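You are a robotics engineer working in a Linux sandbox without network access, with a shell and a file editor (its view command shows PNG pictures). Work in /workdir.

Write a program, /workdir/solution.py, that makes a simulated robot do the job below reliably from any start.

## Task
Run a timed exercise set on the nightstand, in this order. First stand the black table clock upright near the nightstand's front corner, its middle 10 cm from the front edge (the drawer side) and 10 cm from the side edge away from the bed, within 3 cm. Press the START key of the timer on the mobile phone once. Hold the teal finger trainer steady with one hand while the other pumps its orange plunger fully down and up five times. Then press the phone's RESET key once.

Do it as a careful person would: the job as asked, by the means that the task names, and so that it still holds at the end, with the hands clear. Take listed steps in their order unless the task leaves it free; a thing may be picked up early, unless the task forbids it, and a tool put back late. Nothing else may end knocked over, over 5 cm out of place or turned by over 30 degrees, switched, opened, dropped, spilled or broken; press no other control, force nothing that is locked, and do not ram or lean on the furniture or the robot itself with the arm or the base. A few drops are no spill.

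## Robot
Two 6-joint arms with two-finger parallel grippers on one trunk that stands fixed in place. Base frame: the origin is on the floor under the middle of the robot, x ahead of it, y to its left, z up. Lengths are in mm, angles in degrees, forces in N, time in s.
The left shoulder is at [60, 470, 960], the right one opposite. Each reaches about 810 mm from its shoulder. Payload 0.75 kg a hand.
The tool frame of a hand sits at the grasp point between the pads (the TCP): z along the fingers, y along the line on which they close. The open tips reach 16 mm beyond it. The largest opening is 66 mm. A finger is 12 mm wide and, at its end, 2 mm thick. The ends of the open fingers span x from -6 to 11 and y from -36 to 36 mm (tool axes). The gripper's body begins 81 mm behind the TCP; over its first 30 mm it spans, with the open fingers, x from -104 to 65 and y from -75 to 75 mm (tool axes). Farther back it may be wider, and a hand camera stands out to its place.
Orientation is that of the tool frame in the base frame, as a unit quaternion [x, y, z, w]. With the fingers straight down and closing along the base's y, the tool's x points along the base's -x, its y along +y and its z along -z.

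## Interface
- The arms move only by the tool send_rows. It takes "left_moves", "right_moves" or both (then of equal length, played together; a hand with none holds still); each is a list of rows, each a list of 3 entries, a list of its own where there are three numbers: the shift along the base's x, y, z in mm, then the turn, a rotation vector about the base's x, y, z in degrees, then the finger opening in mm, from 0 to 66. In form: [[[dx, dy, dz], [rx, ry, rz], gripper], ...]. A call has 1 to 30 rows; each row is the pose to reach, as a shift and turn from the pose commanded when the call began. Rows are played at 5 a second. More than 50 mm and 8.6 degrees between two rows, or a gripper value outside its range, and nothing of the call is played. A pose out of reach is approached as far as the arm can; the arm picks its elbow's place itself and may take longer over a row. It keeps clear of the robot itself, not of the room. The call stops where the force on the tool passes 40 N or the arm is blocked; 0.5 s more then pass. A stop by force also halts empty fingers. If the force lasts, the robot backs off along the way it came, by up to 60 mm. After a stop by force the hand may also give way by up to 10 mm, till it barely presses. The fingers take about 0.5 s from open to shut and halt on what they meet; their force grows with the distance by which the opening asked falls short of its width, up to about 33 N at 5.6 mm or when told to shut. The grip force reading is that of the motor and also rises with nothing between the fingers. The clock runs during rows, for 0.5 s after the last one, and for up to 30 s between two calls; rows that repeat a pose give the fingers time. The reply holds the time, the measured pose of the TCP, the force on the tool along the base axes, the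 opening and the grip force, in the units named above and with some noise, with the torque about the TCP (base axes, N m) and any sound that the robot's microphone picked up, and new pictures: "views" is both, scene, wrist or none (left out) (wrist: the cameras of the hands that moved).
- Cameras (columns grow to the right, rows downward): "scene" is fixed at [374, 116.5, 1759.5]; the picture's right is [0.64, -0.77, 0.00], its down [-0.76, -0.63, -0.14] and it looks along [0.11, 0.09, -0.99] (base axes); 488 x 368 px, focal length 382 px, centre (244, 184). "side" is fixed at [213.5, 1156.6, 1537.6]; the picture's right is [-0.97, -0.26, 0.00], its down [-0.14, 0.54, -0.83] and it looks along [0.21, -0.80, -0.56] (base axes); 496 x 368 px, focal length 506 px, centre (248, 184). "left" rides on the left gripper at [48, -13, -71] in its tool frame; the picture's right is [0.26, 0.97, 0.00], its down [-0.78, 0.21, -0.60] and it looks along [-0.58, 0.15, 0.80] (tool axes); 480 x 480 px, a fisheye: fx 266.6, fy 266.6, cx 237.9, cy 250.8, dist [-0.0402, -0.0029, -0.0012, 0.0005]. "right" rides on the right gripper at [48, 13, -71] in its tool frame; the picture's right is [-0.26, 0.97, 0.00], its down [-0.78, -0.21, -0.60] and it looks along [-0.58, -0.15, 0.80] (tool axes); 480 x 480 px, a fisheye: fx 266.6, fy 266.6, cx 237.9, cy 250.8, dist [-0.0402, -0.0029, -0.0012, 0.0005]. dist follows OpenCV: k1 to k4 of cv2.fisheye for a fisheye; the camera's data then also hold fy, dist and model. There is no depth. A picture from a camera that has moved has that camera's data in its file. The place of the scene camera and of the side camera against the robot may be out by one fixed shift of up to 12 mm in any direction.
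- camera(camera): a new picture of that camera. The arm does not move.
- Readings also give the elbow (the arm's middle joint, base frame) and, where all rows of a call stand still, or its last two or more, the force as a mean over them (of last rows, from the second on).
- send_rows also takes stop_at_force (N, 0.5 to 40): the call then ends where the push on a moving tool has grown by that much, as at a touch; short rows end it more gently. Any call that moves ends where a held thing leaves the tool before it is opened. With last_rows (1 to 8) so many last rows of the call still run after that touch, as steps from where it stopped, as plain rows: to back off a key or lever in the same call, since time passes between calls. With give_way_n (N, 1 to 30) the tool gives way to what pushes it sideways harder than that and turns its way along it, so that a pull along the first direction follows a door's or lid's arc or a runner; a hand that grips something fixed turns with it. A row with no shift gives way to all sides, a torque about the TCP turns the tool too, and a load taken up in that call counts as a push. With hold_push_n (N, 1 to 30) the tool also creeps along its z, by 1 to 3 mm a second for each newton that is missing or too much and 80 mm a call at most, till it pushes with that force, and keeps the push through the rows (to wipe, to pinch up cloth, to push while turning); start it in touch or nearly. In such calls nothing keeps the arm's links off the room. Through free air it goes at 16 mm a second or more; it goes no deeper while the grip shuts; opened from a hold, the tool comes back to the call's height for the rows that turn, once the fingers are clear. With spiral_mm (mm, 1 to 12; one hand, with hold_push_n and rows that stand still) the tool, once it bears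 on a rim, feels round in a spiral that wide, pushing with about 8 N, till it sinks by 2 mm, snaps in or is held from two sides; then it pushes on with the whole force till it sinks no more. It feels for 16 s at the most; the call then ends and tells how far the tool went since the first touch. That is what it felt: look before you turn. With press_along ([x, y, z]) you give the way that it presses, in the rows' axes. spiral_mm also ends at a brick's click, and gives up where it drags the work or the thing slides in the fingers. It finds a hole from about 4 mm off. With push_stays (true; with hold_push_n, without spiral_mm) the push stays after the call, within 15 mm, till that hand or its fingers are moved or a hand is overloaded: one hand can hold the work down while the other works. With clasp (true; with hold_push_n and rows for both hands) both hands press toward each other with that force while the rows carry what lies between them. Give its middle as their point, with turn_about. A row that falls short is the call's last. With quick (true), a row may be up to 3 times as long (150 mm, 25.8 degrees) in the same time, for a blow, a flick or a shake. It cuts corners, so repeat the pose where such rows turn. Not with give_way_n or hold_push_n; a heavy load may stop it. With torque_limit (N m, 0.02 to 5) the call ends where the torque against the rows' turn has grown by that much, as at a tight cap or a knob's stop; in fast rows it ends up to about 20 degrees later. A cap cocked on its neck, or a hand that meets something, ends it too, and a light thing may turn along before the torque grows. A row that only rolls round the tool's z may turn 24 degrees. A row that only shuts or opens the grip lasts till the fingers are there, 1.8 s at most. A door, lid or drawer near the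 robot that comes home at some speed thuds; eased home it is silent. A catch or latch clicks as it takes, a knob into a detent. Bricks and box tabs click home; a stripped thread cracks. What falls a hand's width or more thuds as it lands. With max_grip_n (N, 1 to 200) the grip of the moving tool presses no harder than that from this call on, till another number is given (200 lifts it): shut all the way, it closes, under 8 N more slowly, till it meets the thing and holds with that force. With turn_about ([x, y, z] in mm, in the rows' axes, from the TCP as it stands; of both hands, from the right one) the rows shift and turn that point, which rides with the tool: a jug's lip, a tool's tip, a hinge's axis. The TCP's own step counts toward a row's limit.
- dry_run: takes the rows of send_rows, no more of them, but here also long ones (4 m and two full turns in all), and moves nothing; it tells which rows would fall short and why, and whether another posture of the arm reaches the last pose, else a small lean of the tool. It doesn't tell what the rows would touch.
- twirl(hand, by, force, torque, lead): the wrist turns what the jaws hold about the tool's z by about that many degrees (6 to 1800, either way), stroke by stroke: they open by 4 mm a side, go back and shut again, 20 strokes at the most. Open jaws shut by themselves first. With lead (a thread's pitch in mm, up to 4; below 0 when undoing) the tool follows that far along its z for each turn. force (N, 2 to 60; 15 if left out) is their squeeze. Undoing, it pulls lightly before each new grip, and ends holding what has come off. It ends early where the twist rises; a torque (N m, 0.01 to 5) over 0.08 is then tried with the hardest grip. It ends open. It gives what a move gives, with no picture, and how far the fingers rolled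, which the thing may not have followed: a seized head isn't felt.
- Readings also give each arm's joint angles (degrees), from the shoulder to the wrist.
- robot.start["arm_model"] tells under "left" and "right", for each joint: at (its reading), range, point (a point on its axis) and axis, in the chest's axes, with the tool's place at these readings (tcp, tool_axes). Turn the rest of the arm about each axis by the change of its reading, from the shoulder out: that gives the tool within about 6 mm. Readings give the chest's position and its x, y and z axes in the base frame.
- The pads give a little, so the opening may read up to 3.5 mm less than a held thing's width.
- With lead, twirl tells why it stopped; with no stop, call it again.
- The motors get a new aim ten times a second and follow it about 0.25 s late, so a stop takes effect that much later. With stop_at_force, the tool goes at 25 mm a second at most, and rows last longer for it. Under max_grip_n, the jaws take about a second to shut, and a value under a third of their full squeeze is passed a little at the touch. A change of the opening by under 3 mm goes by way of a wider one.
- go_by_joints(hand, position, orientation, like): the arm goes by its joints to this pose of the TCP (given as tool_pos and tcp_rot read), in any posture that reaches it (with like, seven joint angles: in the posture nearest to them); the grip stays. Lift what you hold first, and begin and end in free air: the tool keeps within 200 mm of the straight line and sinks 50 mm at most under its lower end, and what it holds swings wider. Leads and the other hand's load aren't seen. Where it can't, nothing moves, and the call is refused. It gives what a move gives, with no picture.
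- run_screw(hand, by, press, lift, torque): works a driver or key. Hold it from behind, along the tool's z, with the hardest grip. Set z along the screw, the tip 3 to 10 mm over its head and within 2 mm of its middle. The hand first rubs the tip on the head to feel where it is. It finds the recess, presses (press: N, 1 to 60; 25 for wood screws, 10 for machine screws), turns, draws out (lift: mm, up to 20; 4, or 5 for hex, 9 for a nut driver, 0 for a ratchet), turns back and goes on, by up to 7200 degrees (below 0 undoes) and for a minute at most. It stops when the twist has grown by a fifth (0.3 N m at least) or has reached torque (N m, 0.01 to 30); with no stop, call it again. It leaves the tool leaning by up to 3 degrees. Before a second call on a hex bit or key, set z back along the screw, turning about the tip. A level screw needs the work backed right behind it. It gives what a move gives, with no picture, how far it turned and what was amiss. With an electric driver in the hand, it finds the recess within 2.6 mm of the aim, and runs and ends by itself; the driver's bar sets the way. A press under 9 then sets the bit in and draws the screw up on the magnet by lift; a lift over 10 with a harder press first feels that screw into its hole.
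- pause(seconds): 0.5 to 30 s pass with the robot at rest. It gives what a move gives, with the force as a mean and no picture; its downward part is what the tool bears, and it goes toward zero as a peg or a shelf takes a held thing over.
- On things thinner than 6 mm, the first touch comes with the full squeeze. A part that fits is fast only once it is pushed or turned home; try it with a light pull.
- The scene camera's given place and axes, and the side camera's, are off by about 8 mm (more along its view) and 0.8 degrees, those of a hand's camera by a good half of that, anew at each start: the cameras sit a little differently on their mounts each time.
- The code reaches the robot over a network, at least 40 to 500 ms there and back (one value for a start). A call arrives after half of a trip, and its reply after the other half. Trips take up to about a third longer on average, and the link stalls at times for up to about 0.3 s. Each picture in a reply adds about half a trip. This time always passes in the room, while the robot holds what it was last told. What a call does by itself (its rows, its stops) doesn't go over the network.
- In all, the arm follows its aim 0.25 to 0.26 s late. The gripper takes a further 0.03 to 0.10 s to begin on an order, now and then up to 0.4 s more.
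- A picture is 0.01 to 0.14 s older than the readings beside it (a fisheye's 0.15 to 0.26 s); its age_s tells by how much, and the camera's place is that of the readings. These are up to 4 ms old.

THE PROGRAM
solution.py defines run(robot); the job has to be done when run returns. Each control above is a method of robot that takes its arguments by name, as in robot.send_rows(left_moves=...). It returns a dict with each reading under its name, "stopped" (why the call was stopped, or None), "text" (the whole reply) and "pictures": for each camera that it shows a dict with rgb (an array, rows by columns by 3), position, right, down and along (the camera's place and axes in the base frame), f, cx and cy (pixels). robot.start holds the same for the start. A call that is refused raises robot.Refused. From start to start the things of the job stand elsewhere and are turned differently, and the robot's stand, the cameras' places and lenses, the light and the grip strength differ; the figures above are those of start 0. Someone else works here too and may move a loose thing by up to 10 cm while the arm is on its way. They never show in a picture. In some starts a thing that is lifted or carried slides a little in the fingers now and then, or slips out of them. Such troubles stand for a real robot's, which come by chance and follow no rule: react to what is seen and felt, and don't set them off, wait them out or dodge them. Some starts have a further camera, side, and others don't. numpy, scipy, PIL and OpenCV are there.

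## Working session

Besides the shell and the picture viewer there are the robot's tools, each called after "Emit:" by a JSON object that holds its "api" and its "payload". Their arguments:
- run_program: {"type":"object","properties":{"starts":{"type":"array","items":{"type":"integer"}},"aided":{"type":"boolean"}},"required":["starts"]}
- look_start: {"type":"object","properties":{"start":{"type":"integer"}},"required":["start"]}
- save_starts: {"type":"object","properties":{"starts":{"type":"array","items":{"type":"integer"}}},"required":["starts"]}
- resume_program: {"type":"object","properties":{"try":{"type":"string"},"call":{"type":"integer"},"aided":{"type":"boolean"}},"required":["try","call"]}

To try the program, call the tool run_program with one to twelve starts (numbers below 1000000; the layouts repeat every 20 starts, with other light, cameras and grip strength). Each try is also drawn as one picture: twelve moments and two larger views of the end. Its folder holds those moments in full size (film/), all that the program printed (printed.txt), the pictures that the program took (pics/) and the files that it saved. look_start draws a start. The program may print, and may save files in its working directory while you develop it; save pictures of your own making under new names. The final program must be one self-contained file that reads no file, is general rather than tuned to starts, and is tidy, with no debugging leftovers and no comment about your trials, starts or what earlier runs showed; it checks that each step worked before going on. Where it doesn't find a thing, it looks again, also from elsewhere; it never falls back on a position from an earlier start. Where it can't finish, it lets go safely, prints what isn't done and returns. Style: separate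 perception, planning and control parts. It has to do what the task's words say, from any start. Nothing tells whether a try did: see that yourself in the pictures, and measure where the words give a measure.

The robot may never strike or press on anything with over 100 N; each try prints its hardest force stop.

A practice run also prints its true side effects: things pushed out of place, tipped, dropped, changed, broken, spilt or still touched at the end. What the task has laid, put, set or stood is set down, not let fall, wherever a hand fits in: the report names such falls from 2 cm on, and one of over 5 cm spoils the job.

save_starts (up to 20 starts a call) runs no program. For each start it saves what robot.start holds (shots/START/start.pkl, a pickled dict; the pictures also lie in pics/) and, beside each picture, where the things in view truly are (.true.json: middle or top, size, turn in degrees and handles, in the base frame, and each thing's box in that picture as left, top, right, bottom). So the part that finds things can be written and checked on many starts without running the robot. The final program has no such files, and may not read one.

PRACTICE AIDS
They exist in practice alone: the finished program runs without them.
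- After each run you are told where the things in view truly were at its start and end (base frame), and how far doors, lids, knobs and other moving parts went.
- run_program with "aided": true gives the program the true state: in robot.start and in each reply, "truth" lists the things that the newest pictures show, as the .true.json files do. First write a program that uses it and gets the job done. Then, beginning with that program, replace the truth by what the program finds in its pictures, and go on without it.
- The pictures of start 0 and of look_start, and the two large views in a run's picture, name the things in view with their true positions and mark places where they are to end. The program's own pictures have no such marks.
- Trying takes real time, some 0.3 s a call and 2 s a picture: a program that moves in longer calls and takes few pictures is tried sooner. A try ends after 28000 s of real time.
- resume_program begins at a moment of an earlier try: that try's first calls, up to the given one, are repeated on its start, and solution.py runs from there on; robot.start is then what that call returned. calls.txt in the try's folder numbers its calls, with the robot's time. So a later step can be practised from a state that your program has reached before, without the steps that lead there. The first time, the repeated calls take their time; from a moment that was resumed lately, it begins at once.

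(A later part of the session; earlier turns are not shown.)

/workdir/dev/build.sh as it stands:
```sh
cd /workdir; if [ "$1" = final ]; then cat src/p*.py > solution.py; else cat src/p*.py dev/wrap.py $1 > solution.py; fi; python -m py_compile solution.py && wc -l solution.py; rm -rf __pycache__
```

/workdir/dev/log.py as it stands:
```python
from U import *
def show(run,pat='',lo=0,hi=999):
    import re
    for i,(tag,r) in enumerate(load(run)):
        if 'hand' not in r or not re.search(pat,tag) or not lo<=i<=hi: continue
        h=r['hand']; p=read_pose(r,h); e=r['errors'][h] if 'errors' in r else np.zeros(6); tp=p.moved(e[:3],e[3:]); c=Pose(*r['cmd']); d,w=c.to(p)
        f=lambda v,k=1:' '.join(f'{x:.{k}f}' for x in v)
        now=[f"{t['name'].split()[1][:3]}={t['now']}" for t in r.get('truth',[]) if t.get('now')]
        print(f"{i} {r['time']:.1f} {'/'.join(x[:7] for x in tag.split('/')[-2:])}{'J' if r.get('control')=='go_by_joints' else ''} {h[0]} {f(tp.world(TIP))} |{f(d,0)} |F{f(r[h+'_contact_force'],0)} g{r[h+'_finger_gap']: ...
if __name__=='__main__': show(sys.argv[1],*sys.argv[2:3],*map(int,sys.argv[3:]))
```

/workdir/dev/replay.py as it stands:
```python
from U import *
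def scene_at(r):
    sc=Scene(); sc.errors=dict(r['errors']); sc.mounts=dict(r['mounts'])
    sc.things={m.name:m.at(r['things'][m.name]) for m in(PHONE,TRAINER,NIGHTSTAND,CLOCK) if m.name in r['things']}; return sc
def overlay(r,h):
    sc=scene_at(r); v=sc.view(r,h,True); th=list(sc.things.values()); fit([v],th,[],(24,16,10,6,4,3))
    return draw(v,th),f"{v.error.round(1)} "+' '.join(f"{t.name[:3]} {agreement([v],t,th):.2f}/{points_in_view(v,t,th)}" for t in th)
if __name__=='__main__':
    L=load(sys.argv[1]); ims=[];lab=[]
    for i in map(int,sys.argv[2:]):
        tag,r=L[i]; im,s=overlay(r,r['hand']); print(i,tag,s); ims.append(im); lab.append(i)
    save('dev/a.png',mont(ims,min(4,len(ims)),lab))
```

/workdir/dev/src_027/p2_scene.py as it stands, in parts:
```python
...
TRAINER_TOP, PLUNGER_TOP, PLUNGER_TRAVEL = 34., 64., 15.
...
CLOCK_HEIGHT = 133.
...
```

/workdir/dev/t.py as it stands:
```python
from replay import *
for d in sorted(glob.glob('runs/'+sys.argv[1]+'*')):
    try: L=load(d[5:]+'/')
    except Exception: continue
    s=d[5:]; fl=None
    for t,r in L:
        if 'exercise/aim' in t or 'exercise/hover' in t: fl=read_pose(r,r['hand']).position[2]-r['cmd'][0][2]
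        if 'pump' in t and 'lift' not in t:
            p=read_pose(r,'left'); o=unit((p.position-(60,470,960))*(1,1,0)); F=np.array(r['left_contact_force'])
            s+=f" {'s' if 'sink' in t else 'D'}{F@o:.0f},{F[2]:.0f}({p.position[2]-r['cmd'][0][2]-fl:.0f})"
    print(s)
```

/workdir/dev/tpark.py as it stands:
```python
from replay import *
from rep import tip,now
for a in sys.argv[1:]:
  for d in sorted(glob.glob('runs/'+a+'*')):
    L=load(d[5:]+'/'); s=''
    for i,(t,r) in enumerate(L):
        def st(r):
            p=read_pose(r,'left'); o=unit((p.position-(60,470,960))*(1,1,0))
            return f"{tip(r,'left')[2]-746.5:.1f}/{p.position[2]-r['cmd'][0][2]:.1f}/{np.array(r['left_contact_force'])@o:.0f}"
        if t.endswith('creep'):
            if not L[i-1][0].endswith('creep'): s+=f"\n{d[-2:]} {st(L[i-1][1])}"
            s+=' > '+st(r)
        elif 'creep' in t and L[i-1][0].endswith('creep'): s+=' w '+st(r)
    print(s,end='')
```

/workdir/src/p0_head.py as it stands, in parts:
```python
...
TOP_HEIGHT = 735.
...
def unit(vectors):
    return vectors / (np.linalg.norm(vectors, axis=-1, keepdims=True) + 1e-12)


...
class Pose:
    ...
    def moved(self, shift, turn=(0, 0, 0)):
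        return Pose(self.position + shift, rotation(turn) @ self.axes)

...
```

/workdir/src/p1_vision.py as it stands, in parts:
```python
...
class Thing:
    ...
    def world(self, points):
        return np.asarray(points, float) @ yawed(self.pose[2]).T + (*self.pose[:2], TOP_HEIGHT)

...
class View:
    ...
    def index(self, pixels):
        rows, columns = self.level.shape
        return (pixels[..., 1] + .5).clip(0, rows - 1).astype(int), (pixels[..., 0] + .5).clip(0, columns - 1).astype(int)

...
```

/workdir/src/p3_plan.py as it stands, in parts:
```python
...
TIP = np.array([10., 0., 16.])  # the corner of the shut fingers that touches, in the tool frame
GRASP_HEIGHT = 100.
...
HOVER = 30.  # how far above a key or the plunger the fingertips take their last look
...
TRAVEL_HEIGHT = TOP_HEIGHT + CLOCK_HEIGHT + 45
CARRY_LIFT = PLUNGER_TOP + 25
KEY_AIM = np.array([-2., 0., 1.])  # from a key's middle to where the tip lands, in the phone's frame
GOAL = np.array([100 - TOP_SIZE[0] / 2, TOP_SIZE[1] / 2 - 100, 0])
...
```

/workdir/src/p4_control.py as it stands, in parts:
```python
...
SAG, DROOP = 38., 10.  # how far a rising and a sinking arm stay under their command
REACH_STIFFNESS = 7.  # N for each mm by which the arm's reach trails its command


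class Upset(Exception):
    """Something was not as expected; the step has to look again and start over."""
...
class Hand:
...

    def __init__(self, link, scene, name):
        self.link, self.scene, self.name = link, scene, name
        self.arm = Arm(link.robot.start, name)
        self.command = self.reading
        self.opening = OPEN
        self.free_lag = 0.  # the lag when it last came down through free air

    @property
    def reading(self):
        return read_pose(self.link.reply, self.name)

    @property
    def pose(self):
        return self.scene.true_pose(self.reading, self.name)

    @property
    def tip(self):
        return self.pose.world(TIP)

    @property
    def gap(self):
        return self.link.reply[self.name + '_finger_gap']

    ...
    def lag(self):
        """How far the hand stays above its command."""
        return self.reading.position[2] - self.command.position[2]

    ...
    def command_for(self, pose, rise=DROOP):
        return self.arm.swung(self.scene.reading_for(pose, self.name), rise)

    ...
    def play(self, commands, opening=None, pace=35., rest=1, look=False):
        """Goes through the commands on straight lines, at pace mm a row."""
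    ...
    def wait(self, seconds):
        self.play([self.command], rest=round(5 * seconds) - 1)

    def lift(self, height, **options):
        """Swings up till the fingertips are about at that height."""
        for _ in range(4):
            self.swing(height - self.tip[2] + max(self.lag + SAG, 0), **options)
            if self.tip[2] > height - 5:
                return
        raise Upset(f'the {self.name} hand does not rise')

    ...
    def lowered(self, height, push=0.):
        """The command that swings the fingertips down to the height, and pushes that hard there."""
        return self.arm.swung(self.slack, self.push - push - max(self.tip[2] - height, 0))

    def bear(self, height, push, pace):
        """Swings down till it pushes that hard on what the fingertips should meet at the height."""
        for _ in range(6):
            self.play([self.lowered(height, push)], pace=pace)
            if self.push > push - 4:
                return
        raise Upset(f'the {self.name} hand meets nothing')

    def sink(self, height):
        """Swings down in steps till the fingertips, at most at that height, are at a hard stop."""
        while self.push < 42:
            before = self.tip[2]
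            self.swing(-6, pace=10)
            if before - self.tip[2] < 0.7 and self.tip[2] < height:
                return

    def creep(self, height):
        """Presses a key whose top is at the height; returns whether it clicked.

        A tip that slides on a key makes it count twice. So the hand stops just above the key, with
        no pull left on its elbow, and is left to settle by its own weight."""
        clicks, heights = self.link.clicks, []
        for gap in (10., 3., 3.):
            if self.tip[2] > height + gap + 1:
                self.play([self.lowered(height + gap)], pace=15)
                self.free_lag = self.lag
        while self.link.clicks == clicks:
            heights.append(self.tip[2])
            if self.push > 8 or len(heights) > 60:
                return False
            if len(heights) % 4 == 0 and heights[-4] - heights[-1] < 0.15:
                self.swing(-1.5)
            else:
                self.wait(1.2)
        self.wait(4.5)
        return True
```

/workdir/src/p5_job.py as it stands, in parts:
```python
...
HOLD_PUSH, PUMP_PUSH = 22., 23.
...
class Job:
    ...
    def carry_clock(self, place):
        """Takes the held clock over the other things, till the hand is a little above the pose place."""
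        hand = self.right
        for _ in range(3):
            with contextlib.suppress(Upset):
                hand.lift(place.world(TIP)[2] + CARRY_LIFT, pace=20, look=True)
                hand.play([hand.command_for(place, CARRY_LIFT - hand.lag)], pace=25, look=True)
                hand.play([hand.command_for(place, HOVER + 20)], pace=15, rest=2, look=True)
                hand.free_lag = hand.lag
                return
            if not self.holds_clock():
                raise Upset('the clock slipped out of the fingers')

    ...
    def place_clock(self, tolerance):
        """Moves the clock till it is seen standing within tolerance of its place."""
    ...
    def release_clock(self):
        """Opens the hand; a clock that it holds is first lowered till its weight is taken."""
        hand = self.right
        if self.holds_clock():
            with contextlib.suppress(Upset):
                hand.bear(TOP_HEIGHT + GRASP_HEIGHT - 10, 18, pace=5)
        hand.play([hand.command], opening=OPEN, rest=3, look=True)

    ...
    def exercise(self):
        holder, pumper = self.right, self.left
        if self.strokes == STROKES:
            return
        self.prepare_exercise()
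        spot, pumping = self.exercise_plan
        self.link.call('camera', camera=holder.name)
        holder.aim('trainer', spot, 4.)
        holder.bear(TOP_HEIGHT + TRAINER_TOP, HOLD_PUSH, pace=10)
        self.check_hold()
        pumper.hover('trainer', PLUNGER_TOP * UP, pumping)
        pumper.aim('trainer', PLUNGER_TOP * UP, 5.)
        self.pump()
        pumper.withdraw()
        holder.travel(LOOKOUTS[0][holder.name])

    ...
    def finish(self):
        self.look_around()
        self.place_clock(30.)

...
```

```bash
cd /workdir && cat > dev/ed.py <<'E'
def sub(f,a,b):
    s=open(f).read(); assert s.count(a)==1,(f,a,s.count(a)); open(f,'w').write(s.replace(a,b))
def between(f,a,b,new):
    s=open(f).read(); i=s.index(a); j=s.index(b,i) if b else len(s); open(f,'w').write(s[:i]+new+s[j:])
P0,P1,P2,P3,P4,P5=['src/p%s.py'%n for n in('0_head','1_vision','2_scene','3_plan','4_control','5_job')]
E
python dev/t.py 029 | cut -c1-150; python - <<'E'
import sys; sys.path.insert(0,'dev')
from ed import *
between(P4,"    @property\n    def slack(","    @property\n    def lag(",'''    @property
    def slack(self):
        """The command, drawn in till it no longer pulls the elbow open."""
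        outward = unit((self.reading.position - self.arm.shoulder) * (1, 1, 0))
        pull = max(0, -outward @ self.link.reply[self.name + '_contact_force'] - RESTING_PULL)
        return self.command.moved(-outward * pull / REACH_STIFFNESS)

''')
sub(P4,"REACH_STIFFNESS = 7.  # N for each mm by which the arm's reach trails its command\n",
"RESTING_PULL, REACH_STIFFNESS = 4., 7.  # the inward force read at rest, and its growth for each mm that the reach trails\n")
sub(P4,"for gap in (10., 3., 3.):","for gap in (12., 3.5, 3.5):")
between(P4,"    def bear(","    def sink(",'''    def bear(self, push, pace, height=np.inf):
        """Swings down till it pushes that hard: straight to the height, if it is known, else in steps."""
        for _ in range(10):
            self.play([self.lowered(height, push)], pace=pace)
            if self.push > push - 4:
                return
            if self.tip[2] < TOP_HEIGHT + 20:
                break
        raise Upset(f'the {self.name} hand meets nothing')

''')
sub(P5,"hand.bear(TOP_HEIGHT + GRASP_HEIGHT - 10, 18, pace=5)","hand.bear(18, pace=6)")
sub(P5,"holder.bear(TOP_HEIGHT + TRAINER_TOP, HOLD_PUSH, pace=10)","holder.bear(HOLD_PUSH, pace=10, height=TOP_HEIGHT + TRAINER_TOP)")
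sub(P3,"CARRY_LIFT = PLUNGER_TOP + 25\n","SLIDE = CLOCK_HEIGHT - GRASP_HEIGHT + 16  # how far the clock can slide down and still be held\nCARRY_LIFT = PLUNGER_TOP + SLIDE\n")
sub(P5,"hand.command_for(place, HOVER + 20)]","hand.command_for(place, SLIDE + HOVER)]")
sub(P5,"hand.lift(place.world(TIP)[2] + CARRY_LIFT, pace=20, look=True)","hand.lift(place.world(TIP)[2] + CARRY_LIFT, pace=20, look=True)")
E
python dev/log.py 029_start35/ '' 17 28 | cut -c1-120
```

```text
029_start29 D6,15(25) s-8,16(29) s-12,20(35) D-5,20(32) D-11,21(32) D-21,20(32) D-18,17(32)
029_start30 D-9,18(24) s-5,22(30) D-18,21(27) D-13,21(27) D-18,22(27) D-18,22(27)
029_start31 D-2,16(23) s-9,22(28) D-14,22(26) D-12,20(26) D-15,22(26) D-17,24(26)
029_start32 D-16,16(22) s-16,19(28) D-7,15(27) s-7,20(32) s-20,24(38) D-18,23(36) D-20,24(36) D-18,24(36)
029_start33 D-7,25(25) s-11,31(31) D-18,30(29) D-15,26(29) D-16,26(29) D-11,27(29)
029_start34 D-17,21(23) s-19,24(29) D-20,24(27) D-20,23(27) D-20,23(27) D-6,23(27)
029_start35 D-11,15(24) s-17,20(29) D-14,18(27) D-13,17(28) D-12,20(27) D-15,20(27)
029_start36 D6,15(25) s-10,15(29) s-8,18(33) s-8,21(39) D-18,19(37) D-13,21(37) D-8,19(37) D-21,20(37)
029_start37 D8,15(26) s0,17(30) s-8,21(35) D-14,22(33) D-20,22(33) D-23,22(33) D-18,22(33)
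029_start38 D3,15(27) s-1,17(30) s-14,21(36) D-7,21(34) D-17,21(34) D-17,22(34) D-17,23(34)
029_start40 D-12,13(24) s-20,15(28) s6,23(34) D-10,20(32) D-13,16(32) D-16,16(32) D-18,21(32)
029_start43 D-1,15(25) s-2,16(30) s17,22(36) D-21,21(34) D-23,20(34) D-22,21(34) D-23,20(34)
17 29.1 move_cl/grasp_c r 498.5 -30.8 850.9 |-4 -3 -9 |F-11 -9 5 g66    P
18 30.5 grasp_c/steer r 499.9 -30.0 850.3 |-3 -2 -9 |F-9 -9 5 g66    P
19 32.8 move_cl/grasp_c r 564.2 9.4 818.5 |-5 -2 -10 |F-16 -12 7 g66    
20 34.8 move_cl/grasp_c r 565.0 10.2 818.0 |-4 -1 -11 |F-10 -7 6 g47    P
21 36.8 lift/swing r 573.1 17.0 892.9 |-4 -4 -53 |F-2 1 -11 g47    P
22 37.9 lift/swing r 574.2 19.0 907.8 |-3 -2 -53 |F5 4 -11 g47    P
23 40.9 move_cl/carry_c r 382.8 187.1 940.3 |0 -6 -21 |F-11 -20 1 g47    P
24 43.3 move_cl/carry_c r 379.2 180.0 847.9 |-1 -6 -20 |F-8 -16 2 g47    P
25 46.0 release/bear r 376.9 178.6 830.1 |-0 0 3 |F-0 -2 8 g47    
26 47.6 move_cl/release r 375.1 176.9 821.1 |-2 -1 -6 |F0 2 4 g66    P
27 48.5 look_ar/travelJ l 288.6 367.9 1044.2 |1 0 -5 |F10 -3 2 g66    
28 49.7 look_ar/travel l 288.5 367.9 1044.3 |0 0 -5 |F9 -3 0 g66    
```

```bash
cd /workdir && python - <<'E'
import sys; sys.path.insert(0,'dev')
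from ed import *
sub(P4,"self.wait(4.5)","self.wait(5.6)")
sub(P5,"self.place_clock(30.)","self.place_clock(26.)")
E
sh dev/build.sh
```

```text
1260 solution.py
```

Emit:
{"api": "run_program", "payload": {"starts": [33,24,15,39,41,42,44,45,46,47], "aided": true}}

```text
start 33: the program ran to its end; ended at 218 s after 118 calls; force stops 0; side effects: none; picture: runs/030_start33/film.png
truly, at the start (base frame, mm): table clock middle [518.0, 22.0, 802.0], turned -149.0 degrees; nightstand top top [488.0, 332.0, 735.0], turned -135.0 degrees; phone start key middle [529.0, 172.0, 745.0], slid to -0.0 (shut 0.0, open 1.0); finger press trainer middle [450.0, 115.0, 752.0], turned 49.0 degrees; trainer plunger middle [450.0, 115.0, 788.0], slid to -0.0 (shut 0.0, open 15.0); phone reset key middle [549.0, 192.0, 745.0], slid to -0.0 (shut 0.0, open 1.0); mobile phone middle [502.0, 219.0, 740.0], turned -45.0 degrees; bedside lamp switch middle [638.0, 267.0, 782.0], slid to -0.0 (shut 0.0, open 4.0); bedside lamp middle [728.0, 247.0, 1132.0], turned -135.0 degrees
truly, at the end (base frame, mm): table clock middle [335.0, 205.0, 802.0], turned -132.0 degrees; nightstand top top [488.0, 332.0, 735.0], turned -135.0 degrees; phone start key middle [529.0, 172.0, 745.0], slid to -0.0 (shut 0.0, open 1.0); finger press trainer middle [450.0, 115.0, 752.0], turned 49.0 degrees; trainer plunger middle [450.0, 115.0, 788.0], slid to -0.0 (shut 0.0, open 15.0); phone reset key middle [549.0, 192.0, 745.0], slid to -0.0 (shut 0.0, open 1.0); mobile phone middle [502.0, 219.0, 740.0], turned -45.0 degrees
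truly, parts that move: phone start key slides from 0 (shut) to 1 (open) mm: -0 at the start, -0 to 1 on the way, -0 at the end; trainer plunger slides from 0 (shut) to 15 (open) mm: -0 at the start, -0 to 15 on the way, -0 at the end; phone reset key slides from 0 (shut) to 1 (open) mm: -0 at the start, -0 to 1 on the way, -0 at the end; bedside lamp switch slides from 0 (shut) to 4 (open) mm: -0 at the start, -0 to -0 on the way, -0 at the end; top nightstand drawer slides from 0 (shut) to 330 (open) mm: 0 at the start, 0 to 0 on the way, 0 at the end

start 24: the program ran to its end; ended at 200 s after 115 calls; force stops 0; side effects: none; picture: runs/030_start24/film.png
truly, at the start (base frame, mm): table clock middle [521.0, -42.0, 802.0], turned -149.0 degrees; nightstand top top [523.0, 297.0, 735.0], turned -135.0 degrees; phone start key middle [565.0, 137.0, 745.0], slid to -0.0 (shut 0.0, open 1.0); finger press trainer middle [452.0, 47.0, 752.0], turned 119.0 degrees; trainer plunger middle [452.0, 47.0, 788.0], slid to -0.0 (shut 0.0, open 15.0); phone reset key middle [584.0, 157.0, 745.0], slid to -0.0 (shut 0.0, open 1.0); mobile phone middle [537.0, 184.0, 740.0], turned -45.0 degrees; bedside lamp switch middle [673.0, 232.0, 782.0], slid to -0.0 (shut 0.0, open 4.0); bedside lamp middle [764.0, 212.0, 1132.0], turned -135.0 degrees
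truly, at the end (base frame, mm): table clock middle [367.0, 179.0, 802.0], turned -136.0 degrees; nightstand top top [523.0, 297.0, 735.0], turned -135.0 degrees; phone start key middle [564.0, 137.0, 745.0], slid to -0.0 (shut 0.0, open 1.0); finger press trainer middle [452.0, 47.0, 752.0], turned 119.0 degrees; trainer plunger middle [452.0, 47.0, 788.0], slid to -0.0 (shut 0.0, open 15.0); phone reset key middle [584.0, 157.0, 745.0], slid to -0.0 (shut 0.0, open 1.0)
truly, parts that move: phone start key slides from 0 (shut) to 1 (open) mm: -0 at the start, -0 to 1 on the way, -0 at the end; trainer plunger slides from 0 (shut) to 15 (open) mm: -0 at the start, -0 to 15 on the way, -0 at the end; phone reset key slides from 0 (shut) to 1 (open) mm: -0 at the start, -0 to 1 on the way, -0 at the end; bedside lamp switch slides from 0 (shut) to 4 (open) mm: -0 at the start, -0 to -0 on the way, -0 at the end; top nightstand drawer slides from 0 (shut) to 330 (open) mm: 0 at the start, 0 to 0 on the way, 0 at the end

start 15: the program ran to its end; ended at 232 s after 124 calls; force stops 0; side effects: none; picture: runs/030_start15/film.png
truly, at the start (base frame, mm): table clock middle [556.0, 8.0, 802.0], turned -149.0 degrees; nightstand top top [523.0, 297.0, 735.0], turned -135.0 degrees; phone start key middle [565.0, 137.0, 745.0], slid to -0.0 (shut 0.0, open 1.0); finger press trainer middle [460.0, 50.0, 752.0], turned -34.0 degrees; trainer plunger middle [460.0, 50.0, 788.0], slid to -0.0 (shut 0.0, open 15.0); phone reset key middle [584.0, 157.0, 745.0], slid to -0.0 (shut 0.0, open 1.0); mobile phone middle [537.0, 184.0, 740.0], turned -45.0 degrees; bedside lamp switch middle [673.0, 232.0, 782.0], slid to -0.0 (shut 0.0,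 open 4.0); bedside lamp middle [764.0, 212.0, 1132.0], turned -135.0 degrees; top nightstand drawer middle [586.0, 253.0, 600.0], slid to 0.0 (shut 0.0, open 330.0)
truly, at the end (base frame, mm): table clock middle [364.0, 172.0, 802.0], turned -126.0 degrees; nightstand top top [523.0, 297.0, 735.0], turned -135.0 degrees; phone start key middle [565.0, 137.0, 745.0], slid to -0.0 (shut 0.0, open 1.0); finger press trainer middle [461.0, 51.0, 752.0], turned -34.0 degrees; trainer plunger middle [461.0, 51.0, 788.0], slid to -0.0 (shut 0.0, open 15.0); phone reset key middle [584.0, 157.0, 745.0], slid to -0.0 (shut 0.0, open 1.0)
truly, parts that move: phone start key slides from 0 (shut) to 1 (open) mm: -0 at the start, -0 to 1 on the way, -0 at the end; trainer plunger slides from 0 (shut) to 15 (open) mm: -0 at the start, -0 to 15 on the way, -0 at the end; phone reset key slides from 0 (shut) to 1 (open) mm: -0 at the start, -0 to 1 on the way, -0 at the end; bedside lamp switch slides from 0 (shut) to 4 (open) mm: -0 at the start, -0 to -0 on the way, -0 at the end; top nightstand drawer slides from 0 (shut) to 330 (open) mm: 0 at the start, 0 to 0 on the way, 0 at the end

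start 39: the program ran to its end; ended at 200 s after 116 calls; force stops 0; side effects: none; picture: runs/030_start39/film.png
truly, at the start (base frame, mm): table clock middle [524.0, -42.0, 802.0], turned -149.0 degrees; nightstand top top [488.0, 262.0, 735.0], turned -135.0 degrees; phone start key middle [529.0, 101.0, 745.0], slid to -0.0 (shut 0.0, open 1.0); finger press trainer middle [437.0, 21.0, 752.0], turned 56.0 degrees; trainer plunger middle [437.0, 21.0, 788.0], slid to -0.0 (shut 0.0, open 15.0); phone reset key middle [549.0, 121.0, 745.0], slid to -0.0 (shut 0.0, open 1.0); mobile phone middle [502.0, 148.0, 740.0], turned -45.0 degrees; bedside lamp switch middle [638.0, 197.0, 782.0], slid to -0.0 (shut 0.0, open 4.0); bedside lamp middle [728.0, 177.0, 1132.0], turned -135.0 degrees
truly, at the end (base frame, mm): table clock middle [326.0, 136.0, 802.0], turned -135.0 degrees; nightstand top top [488.0, 262.0, 735.0], turned -135.0 degrees; phone start key middle [529.0, 102.0, 745.0], slid to -0.0 (shut 0.0, open 1.0); finger press trainer middle [437.0, 21.0, 752.0], turned 56.0 degrees; trainer plunger middle [437.0, 21.0, 788.0], slid to -0.0 (shut 0.0, open 15.0); phone reset key middle [549.0, 121.0, 745.0], slid to -0.0 (shut 0.0, open 1.0); mobile phone middle [502.0, 149.0, 740.0], turned -45.0 degrees
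truly, parts that move: phone start key slides from 0 (shut) to 1 (open) mm: -0 at the start, -0 to 1 on the way, -0 at the end; trainer plunger slides from 0 (shut) to 15 (open) mm: -0 at the start, -0 to 15 on the way, -0 at the end; phone reset key slides from 0 (shut) to 1 (open) mm: -0 at the start, -0 to 1 on the way, -0 at the end; bedside lamp switch slides from 0 (shut) to 4 (open) mm: -0 at the start, -0 to -0 on the way, -0 at the end; top nightstand drawer slides from 0 (shut) to 330 (open) mm: 0 at the start, 0 to 0 on the way, 0 at the end

start 41: the program ran to its end; ended at 203 s after 117 calls; force stops 0; side effects: none; picture: runs/030_start41/film.png
truly, at the start (base frame, mm): table clock middle [551.0, 15.0, 802.0], turned -149.0 degrees; nightstand top top [523.0, 297.0, 735.0], turned -135.0 degrees; phone start key middle [565.0, 137.0, 745.0], slid to -0.0 (shut 0.0, open 1.0); finger press trainer middle [433.0, 47.0, 752.0], turned -131.0 degrees; trainer plunger middle [433.0, 47.0, 788.0], slid to -0.0 (shut 0.0, open 15.0); phone reset key middle [584.0, 157.0, 745.0], slid to -0.0 (shut 0.0, open 1.0); mobile phone middle [537.0, 184.0, 740.0], turned -45.0 degrees; bedside lamp switch middle [673.0, 232.0, 782.0], slid to -0.0 (shut 0.0, open 4.0); bedside lamp middle [764.0, 212.0, 1132.0], turned -135.0 degrees
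truly, at the end (base frame, mm): table clock middle [366.0, 169.0, 802.0], turned -135.0 degrees; nightstand top top [523.0, 297.0, 735.0], turned -135.0 degrees; phone start key middle [564.0, 137.0, 745.0], slid to -0.0 (shut 0.0, open 1.0); finger press trainer middle [433.0, 47.0, 752.0], turned -131.0 degrees; trainer plunger middle [433.0, 47.0, 788.0], slid to -0.0 (shut 0.0, open 15.0); phone reset key middle [584.0, 157.0, 745.0], slid to -0.0 (shut 0.0, open 1.0); mobile phone middle [537.0, 184.0, 740.0], turned -45.0 degrees
truly, parts that move: phone start key slides from 0 (shut) to 1 (open) mm: -0 at the start, -0 to 0.9 on the way, -0 at the end; trainer plunger slides from 0 (shut) to 15 (open) mm: -0 at the start, -0 to 15 on the way, -0 at the end; phone reset key slides from 0 (shut) to 1 (open) mm: -0 at the start, -0 to 1 on the way, -0 at the end; bedside lamp switch slides from 0 (shut) to 4 (open) mm: -0 at the start, -0 to -0 on the way, -0 at the end; top nightstand drawer slides from 0 (shut) to 330 (open) mm: 0 at the start, 0 to 0 on the way, 0 at the end

start 42: the program ran to its end; ended at 225 s after 123 calls; force stops 0; side effects: none; picture: runs/030_start42/film.png
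truly, at the start (base frame, mm): table clock middle [525.0, -50.0, 802.0], turned -149.0 degrees; nightstand top top [523.0, 297.0, 735.0], turned -135.0 degrees; phone start key middle [565.0, 137.0, 745.0], slid to -0.0 (shut 0.0, open 1.0); finger press trainer middle [444.0, 65.0, 752.0], turned 127.0 degrees; trainer plunger middle [444.0, 65.0, 788.0], slid to -0.0 (shut 0.0, open 15.0); phone reset key middle [584.0, 157.0, 745.0], slid to -0.0 (shut 0.0, open 1.0); mobile phone middle [537.0, 184.0, 740.0], turned -45.0 degrees; bedside lamp switch middle [673.0, 232.0, 782.0], slid to -0.0 (shut 0.0, open 4.0); bedside lamp middle [764.0, 212.0, 1132.0], turned -135.0 degrees; top nightstand drawer middle [586.0, 253.0, 600.0], slid to 0.0 (shut 0.0, open 330.0)
truly, at the end (base frame, mm): table clock middle [377.0, 185.0, 802.0], turned -138.0 degrees; nightstand top top [523.0, 297.0, 735.0], turned -135.0 degrees; phone start key middle [564.0, 137.0, 745.0], slid to -0.0 (shut 0.0, open 1.0); finger press trainer middle [444.0, 65.0, 752.0], turned 127.0 degrees; trainer plunger middle [444.0, 65.0, 788.0], slid to -0.0 (shut 0.0, open 15.0); phone reset key middle [584.0, 157.0, 745.0], slid to -0.0 (shut 0.0, open 1.0)
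truly, parts that move: phone start key slides from 0 (shut) to 1 (open) mm: -0 at the start, -0 to 1 on the way, -0 at the end; trainer plunger slides from 0 (shut) to 15 (open) mm: -0 at the start, -0 to 15 on the way, -0 at the end; phone reset key slides from 0 (shut) to 1 (open) mm: -0 at the start, -0 to 1 on the way, -0 at the end; bedside lamp switch slides from 0 (shut) to 4 (open) mm: -0 at the start, -0 to -0 on the way, -0 at the end; top nightstand drawer slides from 0 (shut) to 330 (open) mm: 0 at the start, 0 to 0 on the way, 0 at the end
Setback: the clock slipped out of the fingers.
Setback: the clock slipped out of the fingers.

start 44: the program ran to its end; ended at 210 s after 109 calls; force stops 0; side effects: none; picture: runs/030_start44/film.png
truly, at the start (base frame, mm): table clock middle [521.0, -42.0, 802.0], turned -149.0 degrees; nightstand top top [523.0, 297.0, 735.0], turned -135.0 degrees; phone start key middle [565.0, 137.0, 745.0], slid to -0.0 (shut 0.0, open 1.0); finger press trainer middle [452.0, 47.0, 752.0], turned 119.0 degrees; trainer plunger middle [452.0, 47.0, 788.0], slid to -0.0 (shut 0.0, open 15.0); phone reset key middle [584.0, 157.0, 745.0], slid to -0.0 (shut 0.0, open 1.0); mobile phone middle [537.0, 184.0, 740.0], turned -45.0 degrees; bedside lamp switch middle [673.0, 232.0, 782.0], slid to -0.0 (shut 0.0, open 4.0); bedside lamp middle [764.0, 212.0, 1132.0], turned -135.0 degrees
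truly, at the end (base frame, mm): table clock middle [368.0, 175.0, 802.0], turned -135.0 degrees; nightstand top top [523.0, 297.0, 735.0], turned -135.0 degrees; phone start key middle [565.0, 137.0, 745.0], slid to -0.0 (shut 0.0, open 1.0); finger press trainer middle [452.0, 47.0, 752.0], turned 119.0 degrees; trainer plunger middle [452.0, 47.0, 788.0], slid to -0.0 (shut 0.0, open 15.0); phone reset key middle [584.0, 157.0, 745.0], slid to -0.0 (shut 0.0, open 1.0)
truly, parts that move: phone start key slides from 0 (shut) to 1 (open) mm: -0 at the start, -0 to 1 on the way, -0 at the end; trainer plunger slides from 0 (shut) to 15 (open) mm: -0 at the start, -0 to 15 on the way, -0 at the end; phone reset key slides from 0 (shut) to 1 (open) mm: -0 at the start, -0 to 1 on the way, -0 at the end; bedside lamp switch slides from 0 (shut) to 4 (open) mm: -0 at the start, -0 to -0 on the way, -0 at the end; top nightstand drawer slides from 0 (shut) to 330 (open) mm: 0 at the start, 0 to 0 on the way, 0 at the end

start 45: the program ran to its end; ended at 288 s after 164 calls; force stops 0; side effects: none; picture: runs/030_start45/film.png
truly, at the start (base frame, mm): table clock middle [605.0, -39.0, 802.0], turned -149.0 degrees; nightstand top top [594.0, 297.0, 735.0], turned -135.0 degrees; phone start key middle [635.0, 137.0, 745.0], slid to -0.0 (shut 0.0, open 1.0); finger press trainer middle [499.0, 42.0, 752.0], turned -27.0 degrees; trainer plunger middle [499.0, 42.0, 788.0], slid to -0.0 (shut 0.0, open 15.0); phone reset key middle [655.0, 157.0, 745.0], slid to -0.0 (shut 0.0, open 1.0); mobile phone middle [608.0, 184.0, 740.0], turned -45.0 degrees; bedside lamp switch middle [744.0, 232.0, 782.0], slid to -0.0 (shut 0.0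, open 4.0)
truly, at the end (base frame, mm): table clock middle [441.0, 171.0, 802.0], turned -131.0 degrees; nightstand top top [594.0, 297.0, 735.0], turned -135.0 degrees; phone start key middle [635.0, 137.0, 745.0], slid to -0.0 (shut 0.0, open 1.0); finger press trainer middle [498.0, 42.0, 752.0], turned -27.0 degrees; trainer plunger middle [498.0, 42.0, 788.0], slid to -0.0 (shut 0.0, open 15.0); phone reset key middle [655.0, 157.0, 745.0], slid to -0.0 (shut 0.0, open 1.0)
truly, parts that move: phone start key slides from 0 (shut) to 1 (open) mm: -0 at the start, -0 to 1 on the way, -0 at the end; trainer plunger slides from 0 (shut) to 15 (open) mm: -0 at the start, -0 to 15 on the way, -0 at the end; phone reset key slides from 0 (shut) to 1 (open) mm: -0 at the start, -0 to -0 on the way, -0 at the end; bedside lamp switch slides from 0 (shut) to 4 (open) mm: -0 at the start, -0 to -0 on the way, -0 at the end; top nightstand drawer slides from 0 (shut) to 330 (open) mm: 0 at the start, 0 to 0 on the way, 0 at the end
Setback: the plunger did not go fully down.
Setback: the plunger did not go fully down.
Setback: the plunger did not go fully down.
Setback: the plunger did not go fully down.
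Setback: the plunger did not go fully down.
Stopped: too many setbacks. Not done: pump the trainer; press RESET; check that the clock still stands at its place. Strokes made: 0 of 5.

start 46: the program ran to its end; ended at 203 s after 115 calls; force stops 0; side effects: none; picture: runs/030_start46/film.png
truly, at the start (base frame, mm): table clock middle [464.0, -13.0, 802.0], turned -149.0 degrees; nightstand top top [488.0, 332.0, 735.0], turned -135.0 degrees; phone start key middle [529.0, 172.0, 745.0], slid to -0.0 (shut 0.0, open 1.0); finger press trainer middle [404.0, 93.0, 752.0], turned 148.0 degrees; trainer plunger middle [404.0, 93.0, 788.0], slid to -0.0 (shut 0.0, open 15.0); phone reset key middle [549.0, 192.0, 745.0], slid to -0.0 (shut 0.0, open 1.0); mobile phone middle [502.0, 219.0, 740.0], turned -45.0 degrees; bedside lamp switch middle [638.0, 267.0, 782.0], slid to -0.0 (shut 0.0, open 4.0); bedside lamp middle [728.0, 248.0, 1132.0], turned -135.0 degrees
truly, at the end (base frame, mm): table clock middle [337.0, 213.0, 802.0], turned -122.0 degrees; nightstand top top [488.0, 332.0, 735.0], turned -135.0 degrees; phone start key middle [529.0, 172.0, 745.0], slid to -0.0 (shut 0.0, open 1.0); finger press trainer middle [404.0, 93.0, 752.0], turned 148.0 degrees; trainer plunger middle [404.0, 93.0, 788.0], slid to -0.0 (shut 0.0, open 15.0); phone reset key middle [549.0, 192.0, 745.0], slid to -0.0 (shut 0.0, open 1.0); mobile phone middle [502.0, 219.0, 740.0], turned -45.0 degrees
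truly, parts that move: phone start key slides from 0 (shut) to 1 (open) mm: -0 at the start, -0 to 0.9 on the way, -0 at the end; trainer plunger slides from 0 (shut) to 15 (open) mm: -0 at the start, -0 to 15 on the way, -0 at the end; phone reset key slides from 0 (shut) to 1 (open) mm: -0 at the start, -0 to 1 on the way, -0 at the end; bedside lamp switch slides from 0 (shut) to 4 (open) mm: -0 at the start, -0 to -0 on the way, -0 at the end; top nightstand drawer slides from 0 (shut) to 330 (open) mm: 0 at the start, 0 to 0 on the way, 0 at the end

start 47: the program ran to its end; ended at 227 s after 116 calls; force stops 0; side effects: none; picture: runs/030_start47/film.png
truly, at the start (base frame, mm): table clock middle [560.0, -1.0, 802.0], turned -149.0 degrees; nightstand top top [523.0, 297.0, 735.0], turned -135.0 degrees; phone start key middle [565.0, 137.0, 745.0], slid to -0.0 (shut 0.0, open 1.0); finger press trainer middle [456.0, 56.0, 752.0], turned -103.0 degrees; trainer plunger middle [456.0, 56.0, 788.0], slid to -0.0 (shut 0.0, open 15.0); phone reset key middle [584.0, 157.0, 745.0], slid to -0.0 (shut 0.0, open 1.0); mobile phone middle [537.0, 184.0, 740.0], turned -45.0 degrees
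truly, at the end (base frame, mm): table clock middle [369.0, 176.0, 802.0], turned -126.0 degrees; nightstand top top [523.0, 297.0, 735.0], turned -135.0 degrees; phone start key middle [564.0, 137.0, 745.0], slid to -0.0 (shut 0.0, open 1.0); finger press trainer middle [456.0, 56.0, 752.0], turned -103.0 degrees; trainer plunger middle [456.0, 56.0, 788.0], slid to -0.0 (shut 0.0, open 15.0); phone reset key middle [584.0, 157.0, 745.0], slid to -0.0 (shut 0.0, open 1.0); mobile phone middle [537.0, 184.0, 740.0], turned -45.0 degrees
truly, parts that move: phone start key slides from 0 (shut) to 1 (open) mm: -0 at the start, -0 to 1 on the way, -0 at the end; trainer plunger slides from 0 (shut) to 15 (open) mm: -0 at the start, -0 to 15 on the way, -0 at the end; phone reset key slides from 0 (shut) to 1 (open) mm: -0 at the start, -0 to 0.9 on the way, -0 at the end; bedside lamp switch slides from 0 (shut) to 4 (open) mm: -0 at the start, -0 to -0 on the way, -0 at the end; top nightstand drawer slides from 0 (shut) to 330 (open) mm: 0 at the start, 0 to 0 on the way, 0 at the end
```

```bash
cd /workdir && ls && ls runs 2>/dev/null | tail -15; python dev/rep.py 030 | tail -120
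```

```text
dev
pics
runs
shots
solution.py
src
start0
029_start36
029_start37
029_start38
029_start40
029_start43
030_start15
030_start24
030_start33
030_start39
030_start41
030_start42
030_start44
030_start45
030_start46
030_start47
030_start15/ maxF 31@exerc 
  START clicks 1+0 park 2.7 at[-2.   0.1 -0.1] 24s nudges 0 sunk 0.3 key 0.7->1.0 bar False 
  RESET clicks 1+0 park 4.5 at[-1.3 -0.3 -0.2] 28s nudges 0 sunk 0.4 key 0.7->1.0 bar True 
  pump 13.7 15 15 -0 15 -0 15 -0 15 -0 15 -0 bottom 783.7 holdFz 16..18 z 770 done 38s
030_start24/ maxF 27@exerc 
  START clicks 1+0 park 3.2 at[-3.4 -1.1 -0.1] 20s nudges 0 sunk 0.6 key 0.7->1.0 bar False 
  RESET clicks 1+0 park 2.9 at[-2.5 -0.7 -0.3] 15s nudges 0 sunk 0.6 key 0.6->1.0 bar True 
  pump 12.8 15 15 -0 15 -0 15 -0 15 -0 15 -0 bottom 783.5 holdFz 13..16 z 770 done 36s
030_start33/ maxF 27@sink 
  START clicks 1+0 park 2.9 at[-1.7 -1.  -0.2] 25s nudges 0 sunk 0.3 key 0.6->1.0 bar False 
  RESET clicks 1+0 park 2.7 at[-0.9  0.2 -0.1] 21s nudges 0 sunk 0.4 key 0.7->1.0 bar True 
  pump 15 15 -0 15 -0 15 -0 15 -0 15 -0 bottom 784.8 holdFz 10..12 z 769 done 35s
030_start39/ maxF 31@exerc 
  START clicks 1+0 park 2.6 at[-0.4 -0.4  0.2] 26s nudges 0 sunk 0.1 key 0.7->1.0 bar False 
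  RESET clicks 1+0 park 2.5 at[-3.7  0.3  0.3] 13s nudges 0 sunk 0.5 key 0.6->1.0 bar True 
  pump 14.1 15 15 -0 15 -0 15 -0 15 -0 15 -0 bottom 784.5 holdFz 12..14 z 768 done 34s
030_start41/ maxF 26@move_ 
  START clicks 1+0 park 0.6 at[-3.  -0.7 -1.5] 20s nudges 0 sunk 0.3 key 0.6->0.9 bar False 
  RESET clicks 1+0 park 2.7 at[-0.3 -1.1 -0.6] 22s nudges 0 sunk 0.7 key 0.6->1.0 bar True 
  pump 14.6 15 -0 15 -0 15 -0 15 -0 15 -0 bottom 782.9 holdFz 13..15 z 769 done 34s
030_start42/ maxF 30@exerc 
  START clicks 1+0 park 3.3 at[-1.2  1.5 -0.3] 21s nudges 0 sunk 0.3 key 0.7->1.0 bar False 
  RESET clicks 1+0 park 2.4 at[-2.9  1.2 -0.2] 11s nudges 0 sunk 0.3 key 0.7->1.0 bar True 
  pump 13.2 15 15 -0 15 -0 15 -0 15 -0 15 -0 bottom 783.1 holdFz 13..16 z 768 done 36s 
  ! 20 e_clock/carry_clock/lift/swing stopped in row 9 (right hand): the held thing left the tool; the commanded pose  None  
  ! 38 e_clock/move_clock/carry_clock stopped in row 8 (right hand): the held thing left the tool; the commanded pose  None 
030_start44/ maxF 31@exerc 
  START clicks 1+0 park 3.5 at[-1.5 -0.2 -0.4] 16s nudges 0 sunk 0.4 key 0.6->1.0 bar False 
  RESET clicks 1+0 park 0.5 at[-4.4  0.1 -0.3] 8s nudges 0 sunk 0.5 key 0.7->1.0 bar True 
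  pump 13.7 15 15 -0 15 -0 15 -0 15 -0 15 -0 bottom 783.6 holdFz 14..16 z 770 done 40s
030_start45/ maxF 30@sink 
  START clicks 1+0 park 4.2 at[-0.4 -0.9  4.2] 0s nudges 0 sunk 0.4 key 1.0->1.0 bar False 
  pump 12.7 15 15 15 15 15 15 15 13.7 15 15 15 14.5 15 15 15 15 15 15 15 bottom 790.1 holdFz 11..16 z 769 done 188s
030_start46/ maxF 30@exerc 
  START clicks 1+0 park 3.4 at[-2.  -0.  -0.1] 20s nudges 0 sunk 0.1 key 0.6->0.9 bar False 
  RESET clicks 1+0 park 2.5 at[-1.   0.4  0.2] 20s nudges 0 sunk 0.4 key 0.7->1.0 bar True 
  pump 15 15 -0 15 -0 15 -0 15 -0 15 -0 bottom 785.1 holdFz 12..13 z 769 done 34s
030_start47/ maxF 30@exerc 
  START clicks 1+0 park 3.7 at[-1.1 -1.  -0. ] 22s nudges 0 sunk 0.4 key 0.6->1.0 bar False 
  RESET clicks 1+0 park 3.3 at[-2.3  1.9  0.1] 24s nudges 0 sunk 0.4 key 0.6->0.9 bar True 
  pump 14 15 15 -0 15 -0 15 -0 15 -0 15 -0 bottom 784.0 holdFz 12..15 z 770 done 38s
```

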